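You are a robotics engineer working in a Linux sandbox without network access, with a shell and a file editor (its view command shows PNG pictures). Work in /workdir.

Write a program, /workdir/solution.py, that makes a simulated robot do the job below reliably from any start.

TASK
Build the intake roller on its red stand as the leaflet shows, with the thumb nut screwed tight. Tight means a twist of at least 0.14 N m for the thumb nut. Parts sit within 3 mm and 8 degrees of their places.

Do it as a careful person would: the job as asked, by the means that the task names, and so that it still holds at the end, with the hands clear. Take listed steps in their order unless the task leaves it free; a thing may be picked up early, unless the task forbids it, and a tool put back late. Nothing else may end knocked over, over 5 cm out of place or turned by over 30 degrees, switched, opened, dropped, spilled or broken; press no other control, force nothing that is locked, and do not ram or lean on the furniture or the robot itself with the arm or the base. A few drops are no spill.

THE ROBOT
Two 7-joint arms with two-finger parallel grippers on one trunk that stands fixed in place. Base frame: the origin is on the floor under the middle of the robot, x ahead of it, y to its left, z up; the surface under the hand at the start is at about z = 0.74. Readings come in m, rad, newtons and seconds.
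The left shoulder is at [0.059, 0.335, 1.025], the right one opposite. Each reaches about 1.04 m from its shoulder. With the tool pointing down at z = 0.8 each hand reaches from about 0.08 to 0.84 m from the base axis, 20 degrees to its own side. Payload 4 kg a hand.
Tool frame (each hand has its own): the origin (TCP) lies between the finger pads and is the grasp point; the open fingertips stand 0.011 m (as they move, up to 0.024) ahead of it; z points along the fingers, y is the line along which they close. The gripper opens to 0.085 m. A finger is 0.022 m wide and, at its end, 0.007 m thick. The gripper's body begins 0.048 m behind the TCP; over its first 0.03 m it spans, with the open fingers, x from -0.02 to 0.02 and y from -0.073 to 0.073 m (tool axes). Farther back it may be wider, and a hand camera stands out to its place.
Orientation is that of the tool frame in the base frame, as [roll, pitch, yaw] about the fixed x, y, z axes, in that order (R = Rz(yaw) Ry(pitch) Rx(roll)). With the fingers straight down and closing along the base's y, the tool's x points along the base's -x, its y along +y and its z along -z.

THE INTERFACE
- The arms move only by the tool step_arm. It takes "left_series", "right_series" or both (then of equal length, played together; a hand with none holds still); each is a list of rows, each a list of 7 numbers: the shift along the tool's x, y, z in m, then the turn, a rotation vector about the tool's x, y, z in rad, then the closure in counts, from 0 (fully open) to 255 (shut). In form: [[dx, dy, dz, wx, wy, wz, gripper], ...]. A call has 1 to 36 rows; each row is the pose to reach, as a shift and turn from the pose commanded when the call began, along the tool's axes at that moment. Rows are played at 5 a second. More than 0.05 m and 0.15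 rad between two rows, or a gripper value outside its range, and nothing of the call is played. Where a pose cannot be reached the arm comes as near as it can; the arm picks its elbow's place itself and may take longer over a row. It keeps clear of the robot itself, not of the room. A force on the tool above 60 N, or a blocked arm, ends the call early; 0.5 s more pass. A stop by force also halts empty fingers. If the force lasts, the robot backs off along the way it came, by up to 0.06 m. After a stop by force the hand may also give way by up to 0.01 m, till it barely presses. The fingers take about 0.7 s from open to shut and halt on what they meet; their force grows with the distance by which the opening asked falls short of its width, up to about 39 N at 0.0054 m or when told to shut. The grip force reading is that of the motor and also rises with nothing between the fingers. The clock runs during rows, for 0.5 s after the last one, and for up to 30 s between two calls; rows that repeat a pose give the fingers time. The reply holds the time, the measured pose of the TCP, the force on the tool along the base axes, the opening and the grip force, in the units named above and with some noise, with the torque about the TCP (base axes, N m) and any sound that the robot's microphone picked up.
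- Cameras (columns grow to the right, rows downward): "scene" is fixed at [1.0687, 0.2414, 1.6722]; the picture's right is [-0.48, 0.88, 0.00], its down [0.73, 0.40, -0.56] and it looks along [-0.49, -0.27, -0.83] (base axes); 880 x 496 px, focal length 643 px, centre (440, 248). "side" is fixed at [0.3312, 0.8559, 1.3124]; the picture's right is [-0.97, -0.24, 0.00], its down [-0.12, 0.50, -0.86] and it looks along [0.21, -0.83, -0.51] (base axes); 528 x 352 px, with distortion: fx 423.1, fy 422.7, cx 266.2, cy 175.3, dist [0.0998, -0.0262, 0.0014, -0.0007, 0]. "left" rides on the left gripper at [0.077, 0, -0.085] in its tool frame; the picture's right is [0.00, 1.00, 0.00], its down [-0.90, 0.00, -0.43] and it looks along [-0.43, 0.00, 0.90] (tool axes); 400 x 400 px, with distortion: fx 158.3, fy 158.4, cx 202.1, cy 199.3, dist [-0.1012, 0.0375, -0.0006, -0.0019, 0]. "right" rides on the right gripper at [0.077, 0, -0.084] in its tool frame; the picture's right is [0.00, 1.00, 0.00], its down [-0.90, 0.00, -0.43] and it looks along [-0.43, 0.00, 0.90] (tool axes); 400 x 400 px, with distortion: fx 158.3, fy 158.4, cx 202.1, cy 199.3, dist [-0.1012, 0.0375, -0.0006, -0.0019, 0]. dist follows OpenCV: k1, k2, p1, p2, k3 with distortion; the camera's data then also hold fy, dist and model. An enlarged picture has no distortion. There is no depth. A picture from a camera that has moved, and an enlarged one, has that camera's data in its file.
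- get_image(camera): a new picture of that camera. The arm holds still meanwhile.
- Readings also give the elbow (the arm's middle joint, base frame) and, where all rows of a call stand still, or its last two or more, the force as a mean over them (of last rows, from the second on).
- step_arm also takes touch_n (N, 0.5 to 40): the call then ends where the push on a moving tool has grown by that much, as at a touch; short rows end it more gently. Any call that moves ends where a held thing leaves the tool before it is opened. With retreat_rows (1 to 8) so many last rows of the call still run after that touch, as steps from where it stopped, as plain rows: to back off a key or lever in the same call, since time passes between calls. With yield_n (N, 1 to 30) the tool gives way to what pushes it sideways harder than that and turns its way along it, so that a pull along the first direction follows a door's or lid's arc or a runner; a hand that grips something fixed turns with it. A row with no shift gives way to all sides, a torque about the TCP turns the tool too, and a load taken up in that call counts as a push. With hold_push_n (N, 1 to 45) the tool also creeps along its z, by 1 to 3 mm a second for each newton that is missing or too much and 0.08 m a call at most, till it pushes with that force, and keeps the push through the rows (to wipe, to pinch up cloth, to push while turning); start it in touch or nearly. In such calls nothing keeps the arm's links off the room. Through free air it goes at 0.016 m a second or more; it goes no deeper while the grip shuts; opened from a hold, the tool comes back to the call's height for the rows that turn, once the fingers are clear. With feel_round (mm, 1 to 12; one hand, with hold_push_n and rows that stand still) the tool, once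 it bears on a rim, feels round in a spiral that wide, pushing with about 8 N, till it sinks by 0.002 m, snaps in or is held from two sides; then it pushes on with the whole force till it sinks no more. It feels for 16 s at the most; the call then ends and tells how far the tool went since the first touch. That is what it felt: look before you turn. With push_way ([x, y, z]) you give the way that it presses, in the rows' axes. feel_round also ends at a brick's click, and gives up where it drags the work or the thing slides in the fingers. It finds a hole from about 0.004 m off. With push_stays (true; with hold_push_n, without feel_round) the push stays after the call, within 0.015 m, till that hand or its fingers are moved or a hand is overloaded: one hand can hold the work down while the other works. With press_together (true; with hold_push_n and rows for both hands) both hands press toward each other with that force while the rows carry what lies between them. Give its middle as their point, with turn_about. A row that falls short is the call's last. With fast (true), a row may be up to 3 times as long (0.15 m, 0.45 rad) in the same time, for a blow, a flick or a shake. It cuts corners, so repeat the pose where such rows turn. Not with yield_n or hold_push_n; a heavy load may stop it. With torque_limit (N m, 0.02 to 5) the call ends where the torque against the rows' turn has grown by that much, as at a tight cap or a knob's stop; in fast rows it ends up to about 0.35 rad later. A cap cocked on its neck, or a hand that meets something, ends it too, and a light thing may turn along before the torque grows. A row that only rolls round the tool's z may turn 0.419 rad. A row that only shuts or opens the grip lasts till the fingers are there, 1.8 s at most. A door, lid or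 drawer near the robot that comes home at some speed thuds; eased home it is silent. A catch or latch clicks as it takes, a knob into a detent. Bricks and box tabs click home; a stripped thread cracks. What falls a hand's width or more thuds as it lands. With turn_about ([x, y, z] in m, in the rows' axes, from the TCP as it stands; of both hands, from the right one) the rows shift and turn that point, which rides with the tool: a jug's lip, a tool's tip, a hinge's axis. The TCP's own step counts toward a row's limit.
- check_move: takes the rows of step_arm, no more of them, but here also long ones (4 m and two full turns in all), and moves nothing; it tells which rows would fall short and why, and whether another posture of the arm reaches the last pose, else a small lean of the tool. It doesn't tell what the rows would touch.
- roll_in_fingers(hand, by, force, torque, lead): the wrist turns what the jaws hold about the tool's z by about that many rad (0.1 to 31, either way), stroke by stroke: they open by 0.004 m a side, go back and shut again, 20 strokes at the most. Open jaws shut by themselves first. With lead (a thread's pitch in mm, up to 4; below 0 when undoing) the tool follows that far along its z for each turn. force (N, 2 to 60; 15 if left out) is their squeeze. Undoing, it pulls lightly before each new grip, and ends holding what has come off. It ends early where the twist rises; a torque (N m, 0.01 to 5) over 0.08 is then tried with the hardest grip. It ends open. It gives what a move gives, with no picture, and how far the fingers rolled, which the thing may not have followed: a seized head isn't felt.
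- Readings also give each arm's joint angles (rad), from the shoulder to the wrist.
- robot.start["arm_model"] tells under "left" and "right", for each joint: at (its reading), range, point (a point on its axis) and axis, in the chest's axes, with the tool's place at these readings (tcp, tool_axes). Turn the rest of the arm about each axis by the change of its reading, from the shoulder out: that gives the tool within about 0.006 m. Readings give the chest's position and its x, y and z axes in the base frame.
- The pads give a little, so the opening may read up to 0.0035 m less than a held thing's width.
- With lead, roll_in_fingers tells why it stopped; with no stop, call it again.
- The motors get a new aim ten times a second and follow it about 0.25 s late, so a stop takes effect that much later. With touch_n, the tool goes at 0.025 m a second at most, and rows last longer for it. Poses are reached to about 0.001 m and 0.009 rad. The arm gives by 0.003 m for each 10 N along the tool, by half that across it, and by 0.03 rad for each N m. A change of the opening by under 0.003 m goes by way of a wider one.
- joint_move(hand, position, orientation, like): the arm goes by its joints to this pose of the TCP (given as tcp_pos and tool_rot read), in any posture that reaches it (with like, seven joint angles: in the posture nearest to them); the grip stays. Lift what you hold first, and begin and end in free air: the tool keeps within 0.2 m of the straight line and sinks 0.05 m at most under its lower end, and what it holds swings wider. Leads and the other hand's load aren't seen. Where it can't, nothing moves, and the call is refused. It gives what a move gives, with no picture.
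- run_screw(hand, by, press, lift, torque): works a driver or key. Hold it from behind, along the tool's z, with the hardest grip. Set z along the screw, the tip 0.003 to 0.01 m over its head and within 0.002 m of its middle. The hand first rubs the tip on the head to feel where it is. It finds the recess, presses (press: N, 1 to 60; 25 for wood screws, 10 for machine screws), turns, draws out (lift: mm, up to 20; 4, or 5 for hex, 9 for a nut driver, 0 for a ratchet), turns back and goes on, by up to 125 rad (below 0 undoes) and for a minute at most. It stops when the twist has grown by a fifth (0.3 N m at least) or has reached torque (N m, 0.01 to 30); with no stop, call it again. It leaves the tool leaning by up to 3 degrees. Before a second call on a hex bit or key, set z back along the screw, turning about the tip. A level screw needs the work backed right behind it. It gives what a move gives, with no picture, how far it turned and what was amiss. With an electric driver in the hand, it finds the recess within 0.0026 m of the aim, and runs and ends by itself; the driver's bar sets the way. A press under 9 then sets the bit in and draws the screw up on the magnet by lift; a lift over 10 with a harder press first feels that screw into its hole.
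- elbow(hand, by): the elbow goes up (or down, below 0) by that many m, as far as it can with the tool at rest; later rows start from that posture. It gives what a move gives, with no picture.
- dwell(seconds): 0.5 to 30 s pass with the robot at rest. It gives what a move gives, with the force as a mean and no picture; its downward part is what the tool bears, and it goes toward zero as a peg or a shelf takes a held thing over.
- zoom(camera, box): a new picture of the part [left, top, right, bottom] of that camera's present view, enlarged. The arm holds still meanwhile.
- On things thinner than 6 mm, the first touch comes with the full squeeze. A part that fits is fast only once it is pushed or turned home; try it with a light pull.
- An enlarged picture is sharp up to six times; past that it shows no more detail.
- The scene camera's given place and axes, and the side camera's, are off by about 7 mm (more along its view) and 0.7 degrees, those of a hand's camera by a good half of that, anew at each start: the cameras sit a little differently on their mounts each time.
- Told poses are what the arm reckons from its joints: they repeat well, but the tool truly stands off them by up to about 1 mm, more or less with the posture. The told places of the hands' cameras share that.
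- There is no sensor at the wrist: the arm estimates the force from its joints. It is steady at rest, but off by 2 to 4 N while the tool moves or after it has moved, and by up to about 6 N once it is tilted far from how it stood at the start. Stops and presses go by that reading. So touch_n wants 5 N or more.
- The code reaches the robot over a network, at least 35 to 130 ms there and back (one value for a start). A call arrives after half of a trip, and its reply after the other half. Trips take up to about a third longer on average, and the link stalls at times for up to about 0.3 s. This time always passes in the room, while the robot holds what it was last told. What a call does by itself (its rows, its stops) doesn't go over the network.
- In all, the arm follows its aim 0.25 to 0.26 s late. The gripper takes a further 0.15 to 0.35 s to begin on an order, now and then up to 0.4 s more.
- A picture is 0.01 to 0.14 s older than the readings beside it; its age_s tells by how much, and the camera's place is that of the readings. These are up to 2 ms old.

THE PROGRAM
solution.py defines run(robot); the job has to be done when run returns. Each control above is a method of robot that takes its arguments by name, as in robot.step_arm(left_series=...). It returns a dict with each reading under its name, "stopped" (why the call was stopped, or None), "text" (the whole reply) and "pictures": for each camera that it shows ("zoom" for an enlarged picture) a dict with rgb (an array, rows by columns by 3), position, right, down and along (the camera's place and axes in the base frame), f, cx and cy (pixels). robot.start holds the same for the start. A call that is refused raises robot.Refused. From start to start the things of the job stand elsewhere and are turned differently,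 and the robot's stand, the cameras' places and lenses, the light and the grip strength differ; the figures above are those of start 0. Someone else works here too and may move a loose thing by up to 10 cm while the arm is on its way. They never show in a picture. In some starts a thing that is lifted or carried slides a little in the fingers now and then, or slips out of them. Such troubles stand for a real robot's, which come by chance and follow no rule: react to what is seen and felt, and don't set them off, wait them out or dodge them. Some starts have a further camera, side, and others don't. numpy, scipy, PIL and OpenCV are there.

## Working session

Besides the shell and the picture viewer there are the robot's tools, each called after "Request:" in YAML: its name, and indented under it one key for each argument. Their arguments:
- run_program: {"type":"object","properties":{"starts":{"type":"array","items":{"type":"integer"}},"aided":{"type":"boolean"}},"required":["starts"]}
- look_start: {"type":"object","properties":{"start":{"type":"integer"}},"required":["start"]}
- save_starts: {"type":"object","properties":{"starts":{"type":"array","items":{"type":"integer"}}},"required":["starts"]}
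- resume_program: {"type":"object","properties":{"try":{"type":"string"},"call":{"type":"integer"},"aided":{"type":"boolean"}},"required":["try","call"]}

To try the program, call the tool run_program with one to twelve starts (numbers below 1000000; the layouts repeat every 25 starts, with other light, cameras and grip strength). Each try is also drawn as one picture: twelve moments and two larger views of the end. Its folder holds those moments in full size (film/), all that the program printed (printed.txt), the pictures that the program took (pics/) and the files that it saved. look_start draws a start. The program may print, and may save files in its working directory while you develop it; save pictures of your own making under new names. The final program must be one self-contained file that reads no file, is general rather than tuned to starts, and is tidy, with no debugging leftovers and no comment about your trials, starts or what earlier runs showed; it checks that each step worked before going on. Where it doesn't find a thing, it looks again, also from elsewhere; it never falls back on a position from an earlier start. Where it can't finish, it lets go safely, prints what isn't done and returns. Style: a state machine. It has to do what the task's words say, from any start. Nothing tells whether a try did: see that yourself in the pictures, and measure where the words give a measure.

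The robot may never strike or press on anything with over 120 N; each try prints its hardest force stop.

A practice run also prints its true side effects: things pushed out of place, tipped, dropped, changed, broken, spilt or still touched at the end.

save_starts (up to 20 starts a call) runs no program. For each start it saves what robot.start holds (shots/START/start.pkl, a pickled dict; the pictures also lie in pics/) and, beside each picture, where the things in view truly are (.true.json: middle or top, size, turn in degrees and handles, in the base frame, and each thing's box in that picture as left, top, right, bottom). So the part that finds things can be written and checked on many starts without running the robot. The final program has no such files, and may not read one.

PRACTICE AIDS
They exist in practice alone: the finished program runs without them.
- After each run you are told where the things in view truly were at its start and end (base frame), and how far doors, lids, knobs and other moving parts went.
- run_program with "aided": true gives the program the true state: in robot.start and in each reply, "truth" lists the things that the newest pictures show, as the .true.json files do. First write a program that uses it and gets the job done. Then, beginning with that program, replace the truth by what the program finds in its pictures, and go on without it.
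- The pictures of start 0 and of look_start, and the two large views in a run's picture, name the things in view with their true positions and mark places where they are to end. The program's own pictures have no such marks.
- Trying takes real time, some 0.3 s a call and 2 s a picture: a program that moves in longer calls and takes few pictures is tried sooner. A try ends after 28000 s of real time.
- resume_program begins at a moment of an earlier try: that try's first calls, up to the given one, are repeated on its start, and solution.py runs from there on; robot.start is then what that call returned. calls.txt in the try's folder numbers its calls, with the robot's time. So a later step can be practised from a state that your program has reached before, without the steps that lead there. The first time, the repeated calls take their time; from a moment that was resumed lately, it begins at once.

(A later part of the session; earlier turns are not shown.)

```bash
cd /workdir && ls -la . src dev runs && cat src/10_base.py src/20_arm.py
```

```text
.:
total 64
drwxr-xr-x  8 agent agent  4096 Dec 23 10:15 .
drwxr-xr-x 22 root  root   4096 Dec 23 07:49 ..
drwxr-xr-x  2 agent agent  4096 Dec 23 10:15 dev
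drwxr-xr-x  2 agent agent  4096 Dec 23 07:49 pics
drwxr-xr-x 12 agent agent  4096 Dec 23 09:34 runs
drwxr-xr-x 27 agent agent  4096 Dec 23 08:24 shots
-rw-r--r--  1 agent agent 26421 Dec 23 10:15 solution.py
drwxr-xr-x  2 agent agent  4096 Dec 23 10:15 src
drwxr-xr-x  3 agent agent  4096 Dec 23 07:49 start0

dev:
total 5056
drwxr-xr-x 2 agent agent    4096 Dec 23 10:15 .
drwxr-xr-x 8 agent agent    4096 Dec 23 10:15 ..
-rw-r--r-- 1 agent agent     356 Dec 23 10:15 build.py
-rw-r--r-- 1 agent agent    3145 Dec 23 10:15 collect.py
-rw-r--r-- 1 agent agent    2108 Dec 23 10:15 fake.py
-rw-r--r-- 1 agent agent    2491 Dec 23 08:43 kin.py
-rw-r--r-- 1 agent agent    2945 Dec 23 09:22 lib0.py
-rw-r--r-- 1 agent agent 2847234 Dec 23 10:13 m1.png
-rw-r--r-- 1 agent agent 2261744 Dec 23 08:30 m2.png
-rw-r--r-- 1 agent agent     432 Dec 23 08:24 mont.py
-rw-r--r-- 1 agent agent     717 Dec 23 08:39 pics.py
-rw-r--r-- 1 agent agent   23274 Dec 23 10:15 sol.py

runs:
total 48
drwxr-xr-x 12 agent agent 4096 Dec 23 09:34 .
drwxr-xr-x  8 agent agent 4096 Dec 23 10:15 ..
drwxr-xr-x  4 agent agent 4096 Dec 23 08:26 003_start2
drwxr-xr-x  4 agent agent 4096 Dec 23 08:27 004_start2
drwxr-xr-x  4 agent agent 4096 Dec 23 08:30 005_start1
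drwxr-xr-x  4 agent agent 4096 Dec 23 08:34 006_start1
drwxr-xr-x  4 agent agent 4096 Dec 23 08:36 007_start1
drwxr-xr-x  4 agent agent 4096 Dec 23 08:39 008_start1
drwxr-xr-x  3 agent agent 4096 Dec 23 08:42 009_start1
drwxr-xr-x  4 agent agent 4096 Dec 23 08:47 010_start1
drwxr-xr-x  4 agent agent 4096 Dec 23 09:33 011_start1
drwxr-xr-x  4 agent agent 4096 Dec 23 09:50 012_start1

src:
total 40
drwxr-xr-x 2 agent agent  4096 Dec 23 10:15 .
drwxr-xr-x 8 agent agent  4096 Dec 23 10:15 ..
-rw-r--r-- 1 agent agent  3927 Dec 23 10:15 10_base.py
-rw-r--r-- 1 agent agent 10228 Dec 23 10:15 20_arm.py
-rw-r--r-- 1 agent agent  1228 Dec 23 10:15 30_view.py
-rw-r--r-- 1 agent agent  4399 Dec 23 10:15 50_world.py
-rw-r--r-- 1 agent agent  3494 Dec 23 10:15 60_plan.py
"""Builds the intake roller on its stand, in the leaflet's order, and screws the thumb nut tight.

Things are found in the hand cameras by colour and then measured by fitting their edges.
A part is gripped with the hand leaning back, so that the shaft passes the hand and the part
can be guided all the way down to its seat. The job itself is the state machine `Job`.
"""
import itertools
from dataclasses import dataclass

import cv2
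import numpy as np
from scipy.ndimage import map_coordinates
from scipy.optimize import least_squares
from scipy.spatial.transform import Rotation

# ---------------------------------------------------------------------------- geometry

X, Y, Z = np.eye(3)
DEG = np.pi / 180
FINGERS_DOWN = np.diag([1.0, -1.0, -1.0])


def turn(vector):
    return Rotation.from_rotvec(vector).as_matrix()


def turn_of(matrix):
    return Rotation.from_matrix(matrix).as_rotvec()


def unit(vector):
    return vector / np.maximum(np.linalg.norm(vector, axis=-1, keepdims=True), 1e-12)


def pose(place=(0, 0, 0), axes=np.eye(3)):
    result = np.eye(4)
    result[:3, :3], result[:3, 3] = axes, place
    return result


def inverse(frame):
    return pose(-frame[:3, :3].T @ frame[:3, 3], frame[:3, :3].T)


def shifted(frame, by):
    return pose(frame[:3, 3] + by, frame[:3, :3])


def carry(frame, points):
    """Points given in a frame, expressed in that frame's parent."""
    return np.asarray(points) @ frame[:3, :3].T + frame[:3, 3]


def spin(angle):
    return pose(axes=turn(angle * Z))


def axes_along(axis, hint=X):
    """Axes whose z is `axis` and whose x is as near to `hint` as can be."""
    across = np.cross(axis, hint)
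    if np.linalg.norm(across) < 0.03:
        across = np.cross(axis, X if abs(axis[0]) < 0.7 else Y)
    across = unit(across)
    return np.column_stack([np.cross(across, axis), across, axis])


def lean_of(frame):
    return np.arccos(np.clip(frame[2, 2], -1, 1))


def apart(a, b):
    """Distance and angle between two poses."""
    return np.linalg.norm(a[:3, 3] - b[:3, 3]), np.linalg.norm(turn_of(a[:3, :3].T @ b[:3, :3]))


def aim(heading, tilt, roll=0.0):
    """Tool axes: camera side towards `heading`, fingers raised that way by `tilt` from down."""
    return turn(heading * Z) @ turn(roll * X) @ turn(-tilt * Y) @ FINGERS_DOWN


def circle(radius, height, count, start=0.0):
    angle = start + np.arange(count) * 2 * np.pi / count
    return np.column_stack([radius * np.cos(angle), radius * np.sin(angle), np.full(count, height)])


# ---------------------------------------------------------------------------- the kit

@dataclass(frozen=True)
class Kind:
    """A part's frame is at its middle, z along its bore, x through a corner of its hexagon."""
    name: str
    radius: float
    height: float
    hexagonal: bool
    reversible: bool = True


SHAFT = Kind("shaft", 0.0074, 0.220, True, False)
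BEARING = Kind("ball bearing", 0.0143, 0.009, True)
PULLEY = Kind("toothed pulley", 0.021, 0.018, True)
GREEN = Kind("green wheel", 0.0254, 0.020, True)
ORANGE = Kind("orange wheel", 0.0254, 0.020, True)
SHORT = Kind("short spacer", 0.0103, 0.013, False)
LONG = Kind("long spacer", 0.0103, 0.030, False)
NUT = Kind("thumb nut", 0.0125, 0.020, False, False)
HUB = Kind("stand", 0.018, 0.0, True, False)
LEAFLET_ORDER = (SHAFT, BEARING, PULLEY, GREEN, SHORT, ORANGE, LONG, ORANGE, SHORT, GREEN,
                 BEARING, NUT)

FLATS = 0.0127                          # the shaft's width across flats
COLLAR_RADIUS, COLLAR_FOOT, COLLAR_TOP = 0.0125, -0.088, -0.078     # in the shaft's frame
SHOULDER, STUD_TIP = 0.096, 0.110
STAND_RADIUS = 0.060
BOARD_BELOW_HUB, TABLE_BELOW_HUB = 0.030, 0.039
TABLE_GUESS = 0.74


@dataclass(eq=False)
class Thing:
    kind: Kind
    pose: np.ndarray
    measured: bool = False

    @property
    def place(self):
        return self.pose[:3, 3]


class Trouble(Exception):
    """A step did not work out."""


# ---------------------------------------------------------------------------- arms

OPEN_WIDTH, WIDTH_PER_COUNT = 0.0852, 0.000334
PAD_HALF, PAD_LENGTH = 0.011, 0.0375
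ROW_SHIFT, ROW_TURN, ROWS_PER_CALL = 0.04, 0.13, 36


def fingertip(width):
    """How far the fingertips stand ahead of the TCP at an opening."""
    return np.sqrt(0.05715 ** 2 - (width / 2 - 0.0052) ** 2) - 0.0324


def hand_shape(width):
    """Balls (x, y, z, radius) in the tool frame that cover the hand and wrist."""
    tip, gap = fingertip(width), width / 2
    balls = [(x, gap + y, tip - back, 0.0) for x in (-PAD_HALF, 0, PAD_HALF)
             for y, back in ((0, 0), (0.007, 0), (0.013, 0.006), (0, 0.01), (0.013, 0.017),
                             (0, 0.02), (0.013, 0.028), (0, 0.03))]
    knuckle, heel = (gap + 0.005, tip - 0.042), (gap + 0.024, tip - 0.048)
    crank = (0.054 + 0.11 * width, -0.064 - 0.26 * width)
    for a, b, x in ((knuckle, (0.013, -0.077), 0.013), (heel, crank, 0.008)):
        balls += [(side * x, y, z, 0.007) for side in (-1, 1) for y, z in np.linspace(a, b, 5)]
    balls += [(0, 0.02, -0.085, 0.021), (-0.042, 0.014, -0.09, 0.014), (-0.042, 0.014, -0.11, 0.014),
              (0.068, 0.028, -0.153, 0.022)]
    balls += [(x, -y, z, radius) for x, y, z, radius in balls]
    balls += [(0, 0, -0.068, 0.021), (0, 0, -0.125, 0.041), (0.082, 0, -0.098, 0.02),
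              (0.055, 0, -0.113, 0.009), (0.068, 0, -0.153, 0.022)]
    balls += [(0, 0, z, 0.049) for z in np.linspace(-0.16, -0.31, 6)]
    return np.array(balls)


def part_shape(kind, hold):
    """Balls in the tool frame that cover a part held at `hold`."""
    if kind is SHAFT:
        heights = np.linspace(-0.104, 0.104, 22)
        radii = np.where(abs(heights - (COLLAR_FOOT + COLLAR_TOP) / 2) < 0.006, 0.013, 0.0075)
        return np.column_stack([carry(hold, heights[:, None] * Z), radii])
    rims = np.vstack([circle(kind.radius, end * kind.height / 2, 12) for end in (-1, 1)])
    return np.column_stack([carry(hold, rims), np.zeros(len(rims))])


class Linkage:
    """One arm's kinematics, for many postures at a time."""

    def __init__(self, model, chest):
        self.zero, self.limits = np.array(model["at"]), np.array(model["range"])
        self.points, self.axes = carry(chest, model["point"]), unit(model["axis"] @ chest[:3, :3].T)
        self.tool = chest @ pose(model["tcp"], np.array(model["tool_axes"]).T)

    def forward(self, joints):
        axes, place = np.tile(np.eye(3), (len(joints), 1, 1)), np.zeros((len(joints), 3))
        points, hinges = [], []
        for point, axis, angle in zip(self.points, self.axes, (joints - self.zero).T):
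            points.append(axes @ point + place)
            hinges.append(axes @ axis)
            axes = axes @ turn(angle[:, None] * axis)
            place = points[-1] - axes @ point
        return (axes @ self.tool[:3, 3] + place, axes @ self.tool[:3, :3],
                np.stack(points, 1), np.stack(hinges, 1))

    def follow(self, joints, paths):
        """Tracks paths (path, step, 4, 4) from a posture. Returns the last postures, each path's
        least distance from a joint's end (below 0: out of reach) and the joints' places."""
        joints = np.tile(joints, (len(paths), 1))
        slack, places = np.full(len(paths), np.inf), []
        for goal in np.swapaxes(paths, 0, 1):
            for _ in range(10):
                place, axes, points, hinges = self.forward(joints)
                error = np.hstack([goal[:, :3, 3] - place,
                                   0.3 * turn_of(goal[:, :3, :3] @ np.swapaxes(axes, 1, 2))])
                missed = np.linalg.norm(error, axis=1) > 0.0007
                if not (missed & (slack >= 0)).any():
                    break
                rates = np.concatenate([np.cross(hinges, place[:, None] - points), 0.3 * hinges], 2)
                gram = np.swapaxes(rates, 1, 2) @ rates + 1e-4 * np.eye(6)
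                step = (rates @ np.linalg.solve(gram, error[..., None]))[..., 0]
                step /= np.maximum(1, abs(step).max(1, keepdims=True) / 0.3)
                joints = np.clip(joints + step, *self.limits.T)
            room = np.minimum(joints - self.limits[:, 0], self.limits[:, 1] - joints).min(1)
            slack = np.minimum(slack, np.where(missed, -1, room))
            places.append(points)
        return joints, slack, np.stack(places, 1)


class Link:
    """The robot and its newest readings."""

    def __init__(self, robot):
        self.robot, self.readings = robot, dict(robot.start)

    def call(self, control, **arguments):
        try:
            reply = getattr(self.robot, control)(**arguments)
        except self.robot.Refused as refusal:
            raise Trouble(f"{control} was refused: {refusal}") from None
        self.readings.update(reply)
        return reply


class Arm:
    def __init__(self, link, side):
        self.link, self.side, self.sign = link, side, 1 if side == "left" else -1
        start = link.readings
        chest = pose(start["chest position"], np.array(start["chest axes"]).T)
        self.linkage = Linkage(start["arm_model"][side], chest)
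        self.goal, self.closure = self.pose, 0
        self.lens = start["pictures"][side]
        self.mount = inverse(self.pose) @ camera_pose(self.lens)
        self.mount_error = np.eye(4)
        self.home = pose((0.47, 0.42 * self.sign, 1.02), aim(0, 25 * DEG))
        self.home_joints = self.linkage.follow(self.joints, self.line(self.goal, self.home)[None])[0][0]

    def read(self, name):
        return self.link.readings[f"{self.side}_{name}"]

    @property
    def pose(self):
        return pose(self.read("tcp_pos"), Rotation.from_euler("xyz", self.read("tool_rot")).as_matrix())

    @property
    def joints(self):
        return np.array(self.read("joint angles"))

    @property
    def width(self):
        return self.read("width")

    @property
    def camera(self):
        """The camera's pose in the tool frame."""
        return self.mount @ self.mount_error

    def angles(self, frame):
        """Heading, roll and tilt of a tool pose; the heading within the wrist's range."""
        heading, roll, tilt = Rotation.from_matrix(frame[:3, :3] @ FINGERS_DOWN).as_euler("ZXY")
        middle = -35 * DEG * self.sign
        return np.array([(heading - middle + np.pi) % (2 * np.pi) - np.pi + middle, roll, tilt])

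    def line(self, a, b, count=None, shift=ROW_SHIFT):
        """Poses on the straight way from a to b, without a."""
        first, last = self.angles(a), self.angles(b)
        if count is None:
            swing = np.hypot(abs(last - first)[[0, 2]].sum() * abs(np.sin([first[1], last[1]])).max() ** 0.5,
                             np.linalg.norm(last - first))
            count = int(max(np.linalg.norm(b[:3, 3] - a[:3, 3]) / shift, swing / ROW_TURN)) + 1
        path = np.tile(np.eye(4), (count, 1, 1))
        path[:, :3, 3] = np.linspace(a[:3, 3], b[:3, 3], count + 1)[1:]
        angles = np.linspace(first, last, count + 1)[1:]
        path[:, :3, :3] = Rotation.from_euler("ZXY", angles).as_matrix() @ FINGERS_DOWN
        return path

    def set_opening(self, width):
        self.closure = int(np.clip(round((OPEN_WIDTH - width) / WIDTH_PER_COUNT), 0, 255))

    def rows(self, path):
        steps = inverse(self.goal) @ path
        return [[*map(float, step[:3, 3]), *map(float, turn_of(step[:3, :3])), self.closure]
                for step in steps]

    def settle(self, target, reply):
        """Keeps track of the commanded pose after a call; tells whether the call ran through."""
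        if f"{self.side} hand out of reach" in reply["text"]:
            self.goal = self.pose
            return False
        if reply["stopped"]:
            way = unit(target[:3, 3] - self.goal[:3, 3])
            target = shifted(self.goal, way * (way @ (self.pose - self.goal)[:3, 3]))
        distance, angle = apart(target, self.pose)
        self.goal = target if distance < 0.006 and angle < 0.025 else self.pose
        return not reply["stopped"]

    def play(self, path, **guards):
        """Plays poses as rows; tells whether all of them were reached."""
        return play({self: path}, **guards)

    def slide(self, target, shift=ROW_SHIFT, **guards):
        return self.play(self.line(self.goal, target, shift=shift), **guards)

    def grip(self, width):
        self.set_opening(width)
        self.play(self.goal[None])

    def look(self, point, half_size):
        """An enlarged picture of what lies within `half_size` of a point."""
        x, y, depth = carry(inverse(self.pose @ self.camera), point)
        corners = (np.array([x, y]) + half_size * np.array([[-1, 0], [1, 0], [0, -1], [0, 1]])) / depth
        k1, k2 = self.lens.get("dist", (0, 0))[:2]
        square = (corners ** 2).sum(1, keepdims=True)
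        pixels = corners * (1 + k1 * square + k2 * square ** 2) * self.lens["f"]
        pixels += self.lens["cx"], self.lens["cy"]
        size = np.array(self.lens["rgb"].shape[1::-1])
        half = min(np.ptp(pixels, axis=0).max(), size.min()) / 2
        middle = np.clip(pixels.mean(0), half, size - half)
        box = [int(round(edge)) for edge in (*(middle - half), *(middle + half))]
        return View(self.link.call("zoom", camera=self.side, box=box)["pictures"]["zoom"], self)


def play(paths, **guards):
    """Plays one path for each arm, all at the same time; tells whether they ran through."""
    link, length, first = next(iter(paths)).link, max(map(len, paths.values())), 0
    while first < length:
        steps = np.arange(first, min(first + ROWS_PER_CALL, length))
        pieces = {arm: path[np.minimum(steps, len(path) - 1)] for arm, path in paths.items()}
        swing = np.max([[apart(arm.goal, step)[1] for step in piece] for arm, piece in pieces.items()], 0)
        count = int(np.argmax(swing > 2.8)) if (swing > 2.8).any() else len(steps)
        series = {f"{arm.side}_series": arm.rows(piece[:count]) for arm, piece in pieces.items()}
        reply = link.call("step_arm", **series, **guards)
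        if not all([arm.settle(piece[count - 1], reply) for arm, piece in pieces.items()]):
            return False
        first += count
    return True
```

```bash
cd /workdir && cat src/30_view.py src/50_world.py src/60_plan.py dev/collect.py dev/fake.py dev/build.py
```

```text
# ---------------------------------------------------------------------------- pictures

def camera_pose(picture):
    axes = np.column_stack([picture["right"], picture["down"], picture["along"]])
    return pose(picture["position"], Rotation.from_matrix(axes).as_matrix())


class View:
    """An enlarged picture from a hand's camera."""

    def __init__(self, picture, arm):
        self.rgb, self.arm, self.told = picture["rgb"], arm, camera_pose(picture)
        self.focal, self.centre = picture["f"], np.array([picture["cx"], picture["cy"]]) - 0.5

    @property
    def pose(self):
        return self.told @ self.arm.mount_error

    @property
    def tool(self):
        return self.told @ inverse(self.arm.mount)

    def project(self, points):
        local = carry(inverse(self.pose), points)
        return self.centre + self.focal * local[..., :2] / local[..., 2:]

    def on_level(self, pixels, height):
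        """Where the rays through pixels meet a level plane."""
        flat = (np.asarray(pixels) - self.centre) / self.focal
        rays = np.concatenate([flat, np.ones_like(flat[..., :1])], -1) @ self.pose[:3, :3].T
        return self.pose[:3, 3] + rays * (height - self.pose[2, 3]) / rays[..., 2:]


# ---------------------------------------------------------------------------- the bench

def box_distance(points, low, high):
    out = np.maximum(np.array(low) - points, points - np.array(high))
    return np.linalg.norm(np.maximum(out, 0), axis=-1) + np.minimum(out.max(-1), 0)


def rod_distance(points, frame, radius, low, high):
    local = carry(inverse(frame), points)
    flat = np.stack([np.hypot(local[..., 0], local[..., 1]), local[..., 2]], -1)
    return box_distance(flat, (-1, low), (radius, high))


class Bench:
    """What stands where. Board, cradle and leaflet are one set with the stand, and are placed
    from the stand's hub: x towards the leaflet, z up."""

    def __init__(self, hub):
        self.hub = hub
        self.things = []        # loose on the bench
        self.built = []         # kinds that are on the stand

    @property
    def table(self):
        return self.hub[2, 3] - TABLE_BELOW_HUB

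    @property
    def shaft(self):
        """The seated shaft's pose."""
        return self.hub @ pose(-COLLAR_FOOT * Z) @ spin(30 * DEG)

    @property
    def seat(self):
        """Height over the hub of the top of the stack."""
        return COLLAR_TOP - COLLAR_FOOT + sum(kind.height for kind in self.built[1:])

    def off_board(self, points):
        """Level distance from the board's edge, below 0 on the board."""
        return box_distance(carry(inverse(self.hub), points)[..., :2], (-0.115, -0.35), (0.175, 0.35))

    def level(self, point):
        return self.hub[2, 3] - (BOARD_BELOW_HUB if self.off_board(point) < 0 else TABLE_BELOW_HUB)

    def from_ground(self, points):
        local = carry(inverse(self.hub), points)
        board = box_distance(local, (-0.115, -0.35, -1), (0.175, 0.35, -BOARD_BELOW_HUB))
        return np.minimum(board, local[..., 2] + TABLE_BELOW_HUB)

    def from_leaflet(self, points):
        x, y, z = np.moveaxis(carry(inverse(self.hub), points), -1, 0)
        face = 0.5 * (z + TABLE_BELOW_HUB) - 0.866 * (x - 0.192)
        return np.max([face, 0.192 - x, abs(y) - 0.213, z - 0.228], axis=0)

    def from_stand(self, points):
        distances = [rod_distance(points, self.hub, STAND_RADIUS, -1, -0.011),
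                     rod_distance(points, self.hub, HUB.radius, -1, 0)]
        low = COLLAR_TOP - COLLAR_FOOT
        for kind in self.built:
            if kind is SHAFT:
                distances.append(rod_distance(points, self.hub, COLLAR_RADIUS, 0, low))
                distances.append(rod_distance(points, self.shaft, kind.radius, -STUD_TIP, STUD_TIP))
            else:
                distances.append(rod_distance(points, self.hub, kind.radius, low, low + kind.height))
                low += kind.height
        return np.min(distances, axis=0)

    def from_things(self, points, but=None):
        """Distance from everything that stands on the bench."""
        local = carry(inverse(self.hub), points)
        local[..., 1] = abs(local[..., 1])
        distances = [self.from_leaflet(points), self.from_stand(points),
                     box_distance(local, (0.107, 0.043, -1), (0.163, 0.057, -0.012))]
        for thing in self.things:
            if thing is not but:
                kind, doubt = thing.kind, 0.0 if thing.measured else 0.004
                half = kind.height / 2
                distances.append(rod_distance(points, thing.pose, kind.radius, -half, half) - doubt)
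                if kind is SHAFT:
                    distances.append(rod_distance(points, thing.pose, COLLAR_RADIUS, COLLAR_FOOT, COLLAR_TOP))
        return np.min(distances, axis=0)

    def clearance(self, poses, balls, but=None):
        """For each tool pose: how far the balls are from the ground, and from other things."""
        points = balls[:, :3] @ np.swapaxes(poses[:, :3, :3], 1, 2) + poses[:, None, :3, 3]
        return ((self.from_ground(points) - balls[:, 3]).min(1),
                (self.from_things(points, but) - balls[:, 3]).min(1))

    def arm_clearance(self, places):
        """How far the forearm is from the bench and the wrist from the trunk, for joint places."""
        elbow, wrist = places[..., 3, None, :], places[..., 5, None, :]
        forearm = wrist + np.linspace(0, 1, 6)[:, None] * (elbow - wrist)
        room = np.minimum(self.from_ground(forearm), self.from_things(forearm)).min(-1) - 0.06
        return np.minimum(room, wrist[..., 0, 0] - 0.17)


# ---------------------------------------------------------------------------- planning

HEADINGS = np.arange(-180, 180, 15) * DEG
TRAVEL_MARGIN = 0.012
LEAST_SLACK = 0.03


def effort(arm, bench, poses, then=None):
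    """A cost for each pose, reached from the arm's home and followed by a move to its `then`
    pose: low for easy postures, infinite where the arm cannot go."""
    paths = np.array([arm.line(arm.home, target, 14) for target in poses])
    if then is not None:
        paths = np.concatenate([paths, [arm.line(a, b, 5) for a, b in zip(poses, then)]], 1)
    joints, slack, places = arm.linkage.follow(arm.home_joints, paths)
    room = bench.arm_clearance(places[:, 13:]).min(1)
    cost = 4 * np.maximum(0.6 - slack, 0) + 0.15 * np.linalg.norm(joints - arm.home_joints, axis=1)
    return np.where((slack > LEAST_SLACK) & (room > 0), cost + 15 * np.maximum(0.06 - room, 0), np.inf)


def route(arm, bench, target, balls):
    """A free way for the tool from where it is to `target`, or None."""
    def exits(frame):
        heading = arm.angles(frame)[0]
        back = -0.09 * np.array([np.cos(heading), np.sin(heading), 0])
        over = max(bench.hub[2, 3] + 0.27 - frame[2, 3], 0.03) * Z
        steps = ([], [0.04 * Z], [0.1 * Z], [back], [back + 0.06 * Z], [over], [back / 2 + over],
                 [0.05 * Z, back + over])
        return [[shifted(frame, step) for step in way] for way in steps]

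    def path_of(stops):
        return np.concatenate([arm.line(a, b) for a, b in zip(stops, stops[1:])])

    def length(stops):
        return np.linalg.norm(np.diff([stop[:3, 3] for stop in stops], axis=0), axis=1).sum() + 0.03 * len(stops)

    ends = np.min(bench.clearance(np.array([arm.goal, target]), balls))
    margin = min(TRAVEL_MARGIN, ends - 0.001)
    ways = [[arm.goal, *out, *between, *back[::-1], target]
            for out in exits(arm.goal) for back in exits(target) for between in ([], [arm.home])]
    tried = 0
    for stops in sorted(ways, key=length):
        fine = np.concatenate([arm.line(a, b, 2 * len(arm.line(a, b, shift=0.025)))
                               for a, b in zip(stops, stops[1:])])
        if any(np.min(bench.clearance(fine[part::4], balls)) < margin for part in range(min(4, len(fine)))):
            continue
        path = path_of(stops)
        _, slack, places = arm.linkage.follow(arm.joints, path[None])
        if slack[0] > 0 and bench.arm_clearance(places[0, len(path) // 4:]).min() > -0.01:
            return path
        tried += 1
        if tried > 30:
            break
    return None


def viewpoints(arm, bench, point, distance, tilt, bearing, headings=HEADINGS, but=None):
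    """Tool poses, with their costs, from which the camera has a free view of a point that lies
    `bearing` off the tool's z, towards the fingers."""
    seen_at = arm.camera[:3, 3] + distance * np.array([-np.sin(bearing), 0, np.cos(bearing)])
    poses = np.array([pose(point - aim(heading, tilt) @ seen_at, aim(heading, tilt)) for heading in headings])
    room = np.min(bench.clearance(poses, hand_shape(OPEN_WIDTH)), axis=0)
    sight = np.column_stack([np.linspace(arm.camera[:3, 3], seen_at, 12)[:-3], np.full(9, 0.02)])
    hidden = bench.clearance(poses, sight, but)[1] < 0
    cost = effort(arm, bench, poses) + 2 * hidden
    cost += [0.25 * apart(arm.goal, frame)[1] for frame in poses]
    cost[room < TRAVEL_MARGIN] = np.inf
    return [(cost[i], poses[i]) for i in np.argsort(cost) if np.isfinite(cost[i])]


import pickle, time
def truth_things(truth):
    out=[]
    for t in truth:
        k={'ball bearing':BEARING,'toothed pulley':PULLEY,'roller wheel':GREEN,'short spacer':SHORT,'long spacer':LONG,'thumb nut':NUT,'roller shaft':SHAFT}.get(t['name'])
        if k: out.append((Thing(k,pose(t['centre'],axes_along(-Y) if k is SHAFT else np.eye(3))),t))
    return out
def run(robot):
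    link=Link(robot); L,R=Arm(link,'left'),Arm(link,'right')
    log=open('log.txt','w'); data=[]
    known={(t['name'],tuple(t['centre'])):t for t in robot.start['truth']}
    def shot(tag,arm,P,half,info=None):
        v=arm.look(np.array(P),half)
        for t in link.readings.get('truth',[]): known[(t['name'],tuple(t['centre']))]=t
        pic=dict(link.readings['pictures']['zoom'])
        data.append(dict(tag=tag,side=arm.side,pic=pic,info=info,tool=arm.pose,goal=arm.goal,point=np.array(P),mount=arm.mount))
    t0=time.time()
    for x,y in ((0.48,0.16),(0.48,0.48),(0.79,0.48),(0.79,0.16)):
        paths={}
        for a in (L,R):
            A=aim(0,(12 if x<0.6 else 28)*DEG)
            T=pose(np.array([x,y*a.sign,1.15])-A@a.camera[:3,3],A)
            paths[a]=a.line(a.goal,T)
        print('survey',play(paths),[apart(a.goal,a.pose) for a in (L,R)],file=log)
        for a in (L,R): shot('survey',a,[x,y*a.sign,0.745],0.185)
    play({a:a.line(a.goal,a.home) for a in (L,R)})
    st=[t for t in known.values() if t['name']=='roller stand'][0]['centre']
    bench=Bench(pose((st[0],st[1],0.779)))
    things=truth_things(known.values()); bench.things=[t for t,_ in things]
    def view(tag,a,P,half,dist,tilt,bear,heads=HEADINGS,but=None,info=None):
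        for c,T in viewpoints(a,bench,np.array(P),dist,tilt*DEG,bear*DEG,heads,but)[:4]:
            p=route(a,bench,T,hand_shape(OPEN_WIDTH))
            if p is not None:
                ok=a.play(p); print(tag,a.side,ok,'cost %.2f'%c,'head %.0f'%(a.angles(T)[0]/DEG),len(p),np.round(apart(T,a.pose),4),a.joints,'t',link.readings['clock'],round(time.time()-t0),file=log,flush=True)
                shot(tag,a,P,half,info); return a.angles(T)[0]
        print(tag,a.side,'NO VIEW',file=log)
    for a in (L,R):
        s=a.sign
        for h,tilt,bear,dist in ((-100,54,36,0.16),(-10,54,36,0.16),(70,20,30,0.17),(0,0,30,0.2)):
            view('hub',a,bench.hub[:3,3],0.03,dist,tilt,bear,np.array([h,h+15,h-15])*s*DEG)
        for th,t in sorted(things,key=lambda x:abs(x[0].place[1])):
            if th.kind is SHAFT:
                if a is L:
                    view('shaft',a,th.place,0.13,0.3,25,10,but=th,info=t)
                    for dy in (0.08,-0.08): shot('shaft_end',a,th.place+[0,dy,0],0.045,t)
                continue
            if (th.place[1]>st[1])!=(a is L): continue
            half=max(th.kind.radius,th.kind.height/2)+0.02
            h=view('part',a,th.place,half,0.19,54,26,but=th,info=t)
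            if t['tilt']>3 and h is not None:
                view('part',a,th.place,half,0.19,20,30,h+np.array([-90,-60,60,90])*DEG,but=th,info=t)
        a.play(route(a,bench,a.home,hand_shape(OPEN_WIDTH)))
    pickle.dump((data,list(known.values())),open('data.pkl','wb'))
"""Kinematic stand-in for the robot, to test planning offline."""
import pickle,json,glob,sys,numpy as np
from scipy.spatial.transform import Rotation as Rot
class Fake:
    class Refused(Exception): pass
    def __init__(s,start,M):
        s.M=M; s.start=pickle.load(open(f'/workdir/shots/{start}/start.pkl','rb'))
        T={}
        for f in glob.glob(f'/workdir/shots/{start}/pics/*.true.json'):
            for t in json.load(open(f))['things']: T[(t['name'],tuple(t['centre']))]=t
        s.start['truth']=list(T.values())
        l=M.Link(s); s.arms={k:M.Arm(l,k) for k in ('left','right')}
        s.q={k:a.joints for k,a in s.arms.items()}; s.T={k:a.pose for k,a in s.arms.items()}; s.w={k:0.0852 for k in s.arms}; s.clock=0
    def reply(s,text=''):
        r=dict(stopped=None,text=text,pictures={},clock=round(s.clock,1))
        for k in s.T:
            r[k+'_tcp_pos']=s.T[k][:3,3].copy(); r[k+'_tool_rot']=Rot.from_matrix(s.T[k][:3,:3]).as_euler('xyz'); r[k+'_joint angles']=s.q[k].round(3); r[k+'_width']=s.w[k]
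        return r
    def step_arm(s,left_series=None,right_series=None,**kw):
        text=''
        for k,rows in (('left',left_series),('right',right_series)):
            if rows is None: continue
            assert 1<=len(rows)<=36
            P=np.array([s.T[k]]+[s.T[k]@s.M.pose(r[:3],s.M.turn(r[3:6])) for r in rows])
            for a,b in zip(P,P[1:]):
                d,t=s.M.apart(a,b)
                if d>0.05 or t>0.15: raise s.Refused(f'row too long {d} {t}')
            q,sl,_=s.arms[k].linkage.follow(s.q[k],P[None,1:])
            if sl[0]<0: text+=f'{k} hand out of reach'
            s.q[k]=q[0]; s.T[k]=P[-1]; s.w[k]=0.0852-rows[-1][6]*0.000334; n=len(rows)
        s.clock+=0.6+0.2*n
        return s.reply(text)
    def zoom(s,camera,box):
        assert all(0<=b<=400 for b in box),box
        C=s.T[camera]@s.arms[camera].mount; k=400/(box[2]-box[0])
        return dict(stopped=None,text='',pictures={'zoom':dict(rgb=np.zeros((4,4,3),np.uint8),position=C[:3,3],right=C[:3,0],down=C[:3,1],along=C[:3,2],f=158*k,cx=(202-box[0])*k,cy=(199-box[1])*k)})
"""python dev/build.py [extra dev files...] : src/*.py (+ extras) -> solution.py"""
import glob,sys
t=''.join(open(f).read() for f in sorted(glob.glob('/workdir/src/*.py')))
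t=t.rstrip('\n')+'\n'
open('/workdir/dev/sol.py','w').write(t)
for f in sys.argv[1:]: t+='\n\n'+open(f).read()
open('/workdir/solution.py','w').write(t)
print(t.count('\n'),'lines')
```

```bash
cd /workdir && ls runs/011_start1 runs/008_start1 && head -c 2500 runs/011_start1/printed.txt && head -20 runs/011_start1/calls.txt && python -c "
import pickle
s=pickle.load(open('shots/1/start.pkl','rb'))
print(s.keys())
import numpy as np
np.set_printoptions(precision=3,suppress=True)
for k,v in s['arm_model']['left'].items(): print(k,np.array(v))
"
```

```text
runs/008_start1:
calls.txt
film
film.png
pics
printed.txt
solution.py

runs/011_start1:
calls.txt
film
film.png
log.txt
pics
printed.txt
solution.py
1 1.7 s step_arm
2 5.0 s step_arm
3 6.9 s step_arm
4 10.0 s step_arm
5 11.1 s step_arm
6 11.2 s zoom
7 12.6 s step_arm
8 14.3 s step_arm
9 17.6 s step_arm
10 18.6 s step_arm
11 18.7 s get_image
12 22.4 s step_arm
13 23.8 s step_arm
14 23.8 s zoom
15 26.8 s step_arm
16 26.9 s zoom
17 28.2 s step_arm
18 29.4 s step_arm
19 30.8 s step_arm
20 30.9 s zoom
dict_keys(['stopped', 'text', 'clock', 'left_tcp_pos', 'left_tool_rot', 'left_ft_force', 'left_torque', 'left_width', 'left_finger_force', 'left_joint angles', 'left_elbow', 'right_tcp_pos', 'right_tool_rot', 'right_ft_force', 'right_torque', 'right_width', 'right_finger_force', 'right_joint angles', 'right_elbow', 'chest position', 'chest axes', 'pictures', 'arm_model'])
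at [-0.127  0.358 -0.445  1.556  0.157  1.263  2.802]
range [[-3.054  3.054]
 [-2.199  2.199]
 [-3.054  3.054]
 [ 0.035  2.531]
 [-3.054  3.054]
 [-2.042  2.042]
 [-3.054  3.054]]
point [[ 0.06   0.33  -0.128]
 [ 0.059  0.335  0.   ]
 [ 0.132  0.351  0.197]
 [ 0.203  0.354  0.395]
 [ 0.388  0.282  0.333]
 [ 0.483  0.248  0.301]
 [ 0.483  0.247  0.133]]
axis [[ 0.     0.    -1.   ]
 [-0.127  0.992  0.   ]
 [ 0.348  0.044  0.936]
 [ 0.285  0.947 -0.151]
 [ 0.898 -0.319 -0.303]
 [ 0.334  0.943 -0.002]
 [-0.    -0.002 -1.   ]]
slides [False False False False False False False]
tcp [ 0.483  0.247 -0.009]
tool_axes [[-1.     0.001  0.   ]
 [ 0.001  1.    -0.002]
 [-0.    -0.002 -1.   ]]
```

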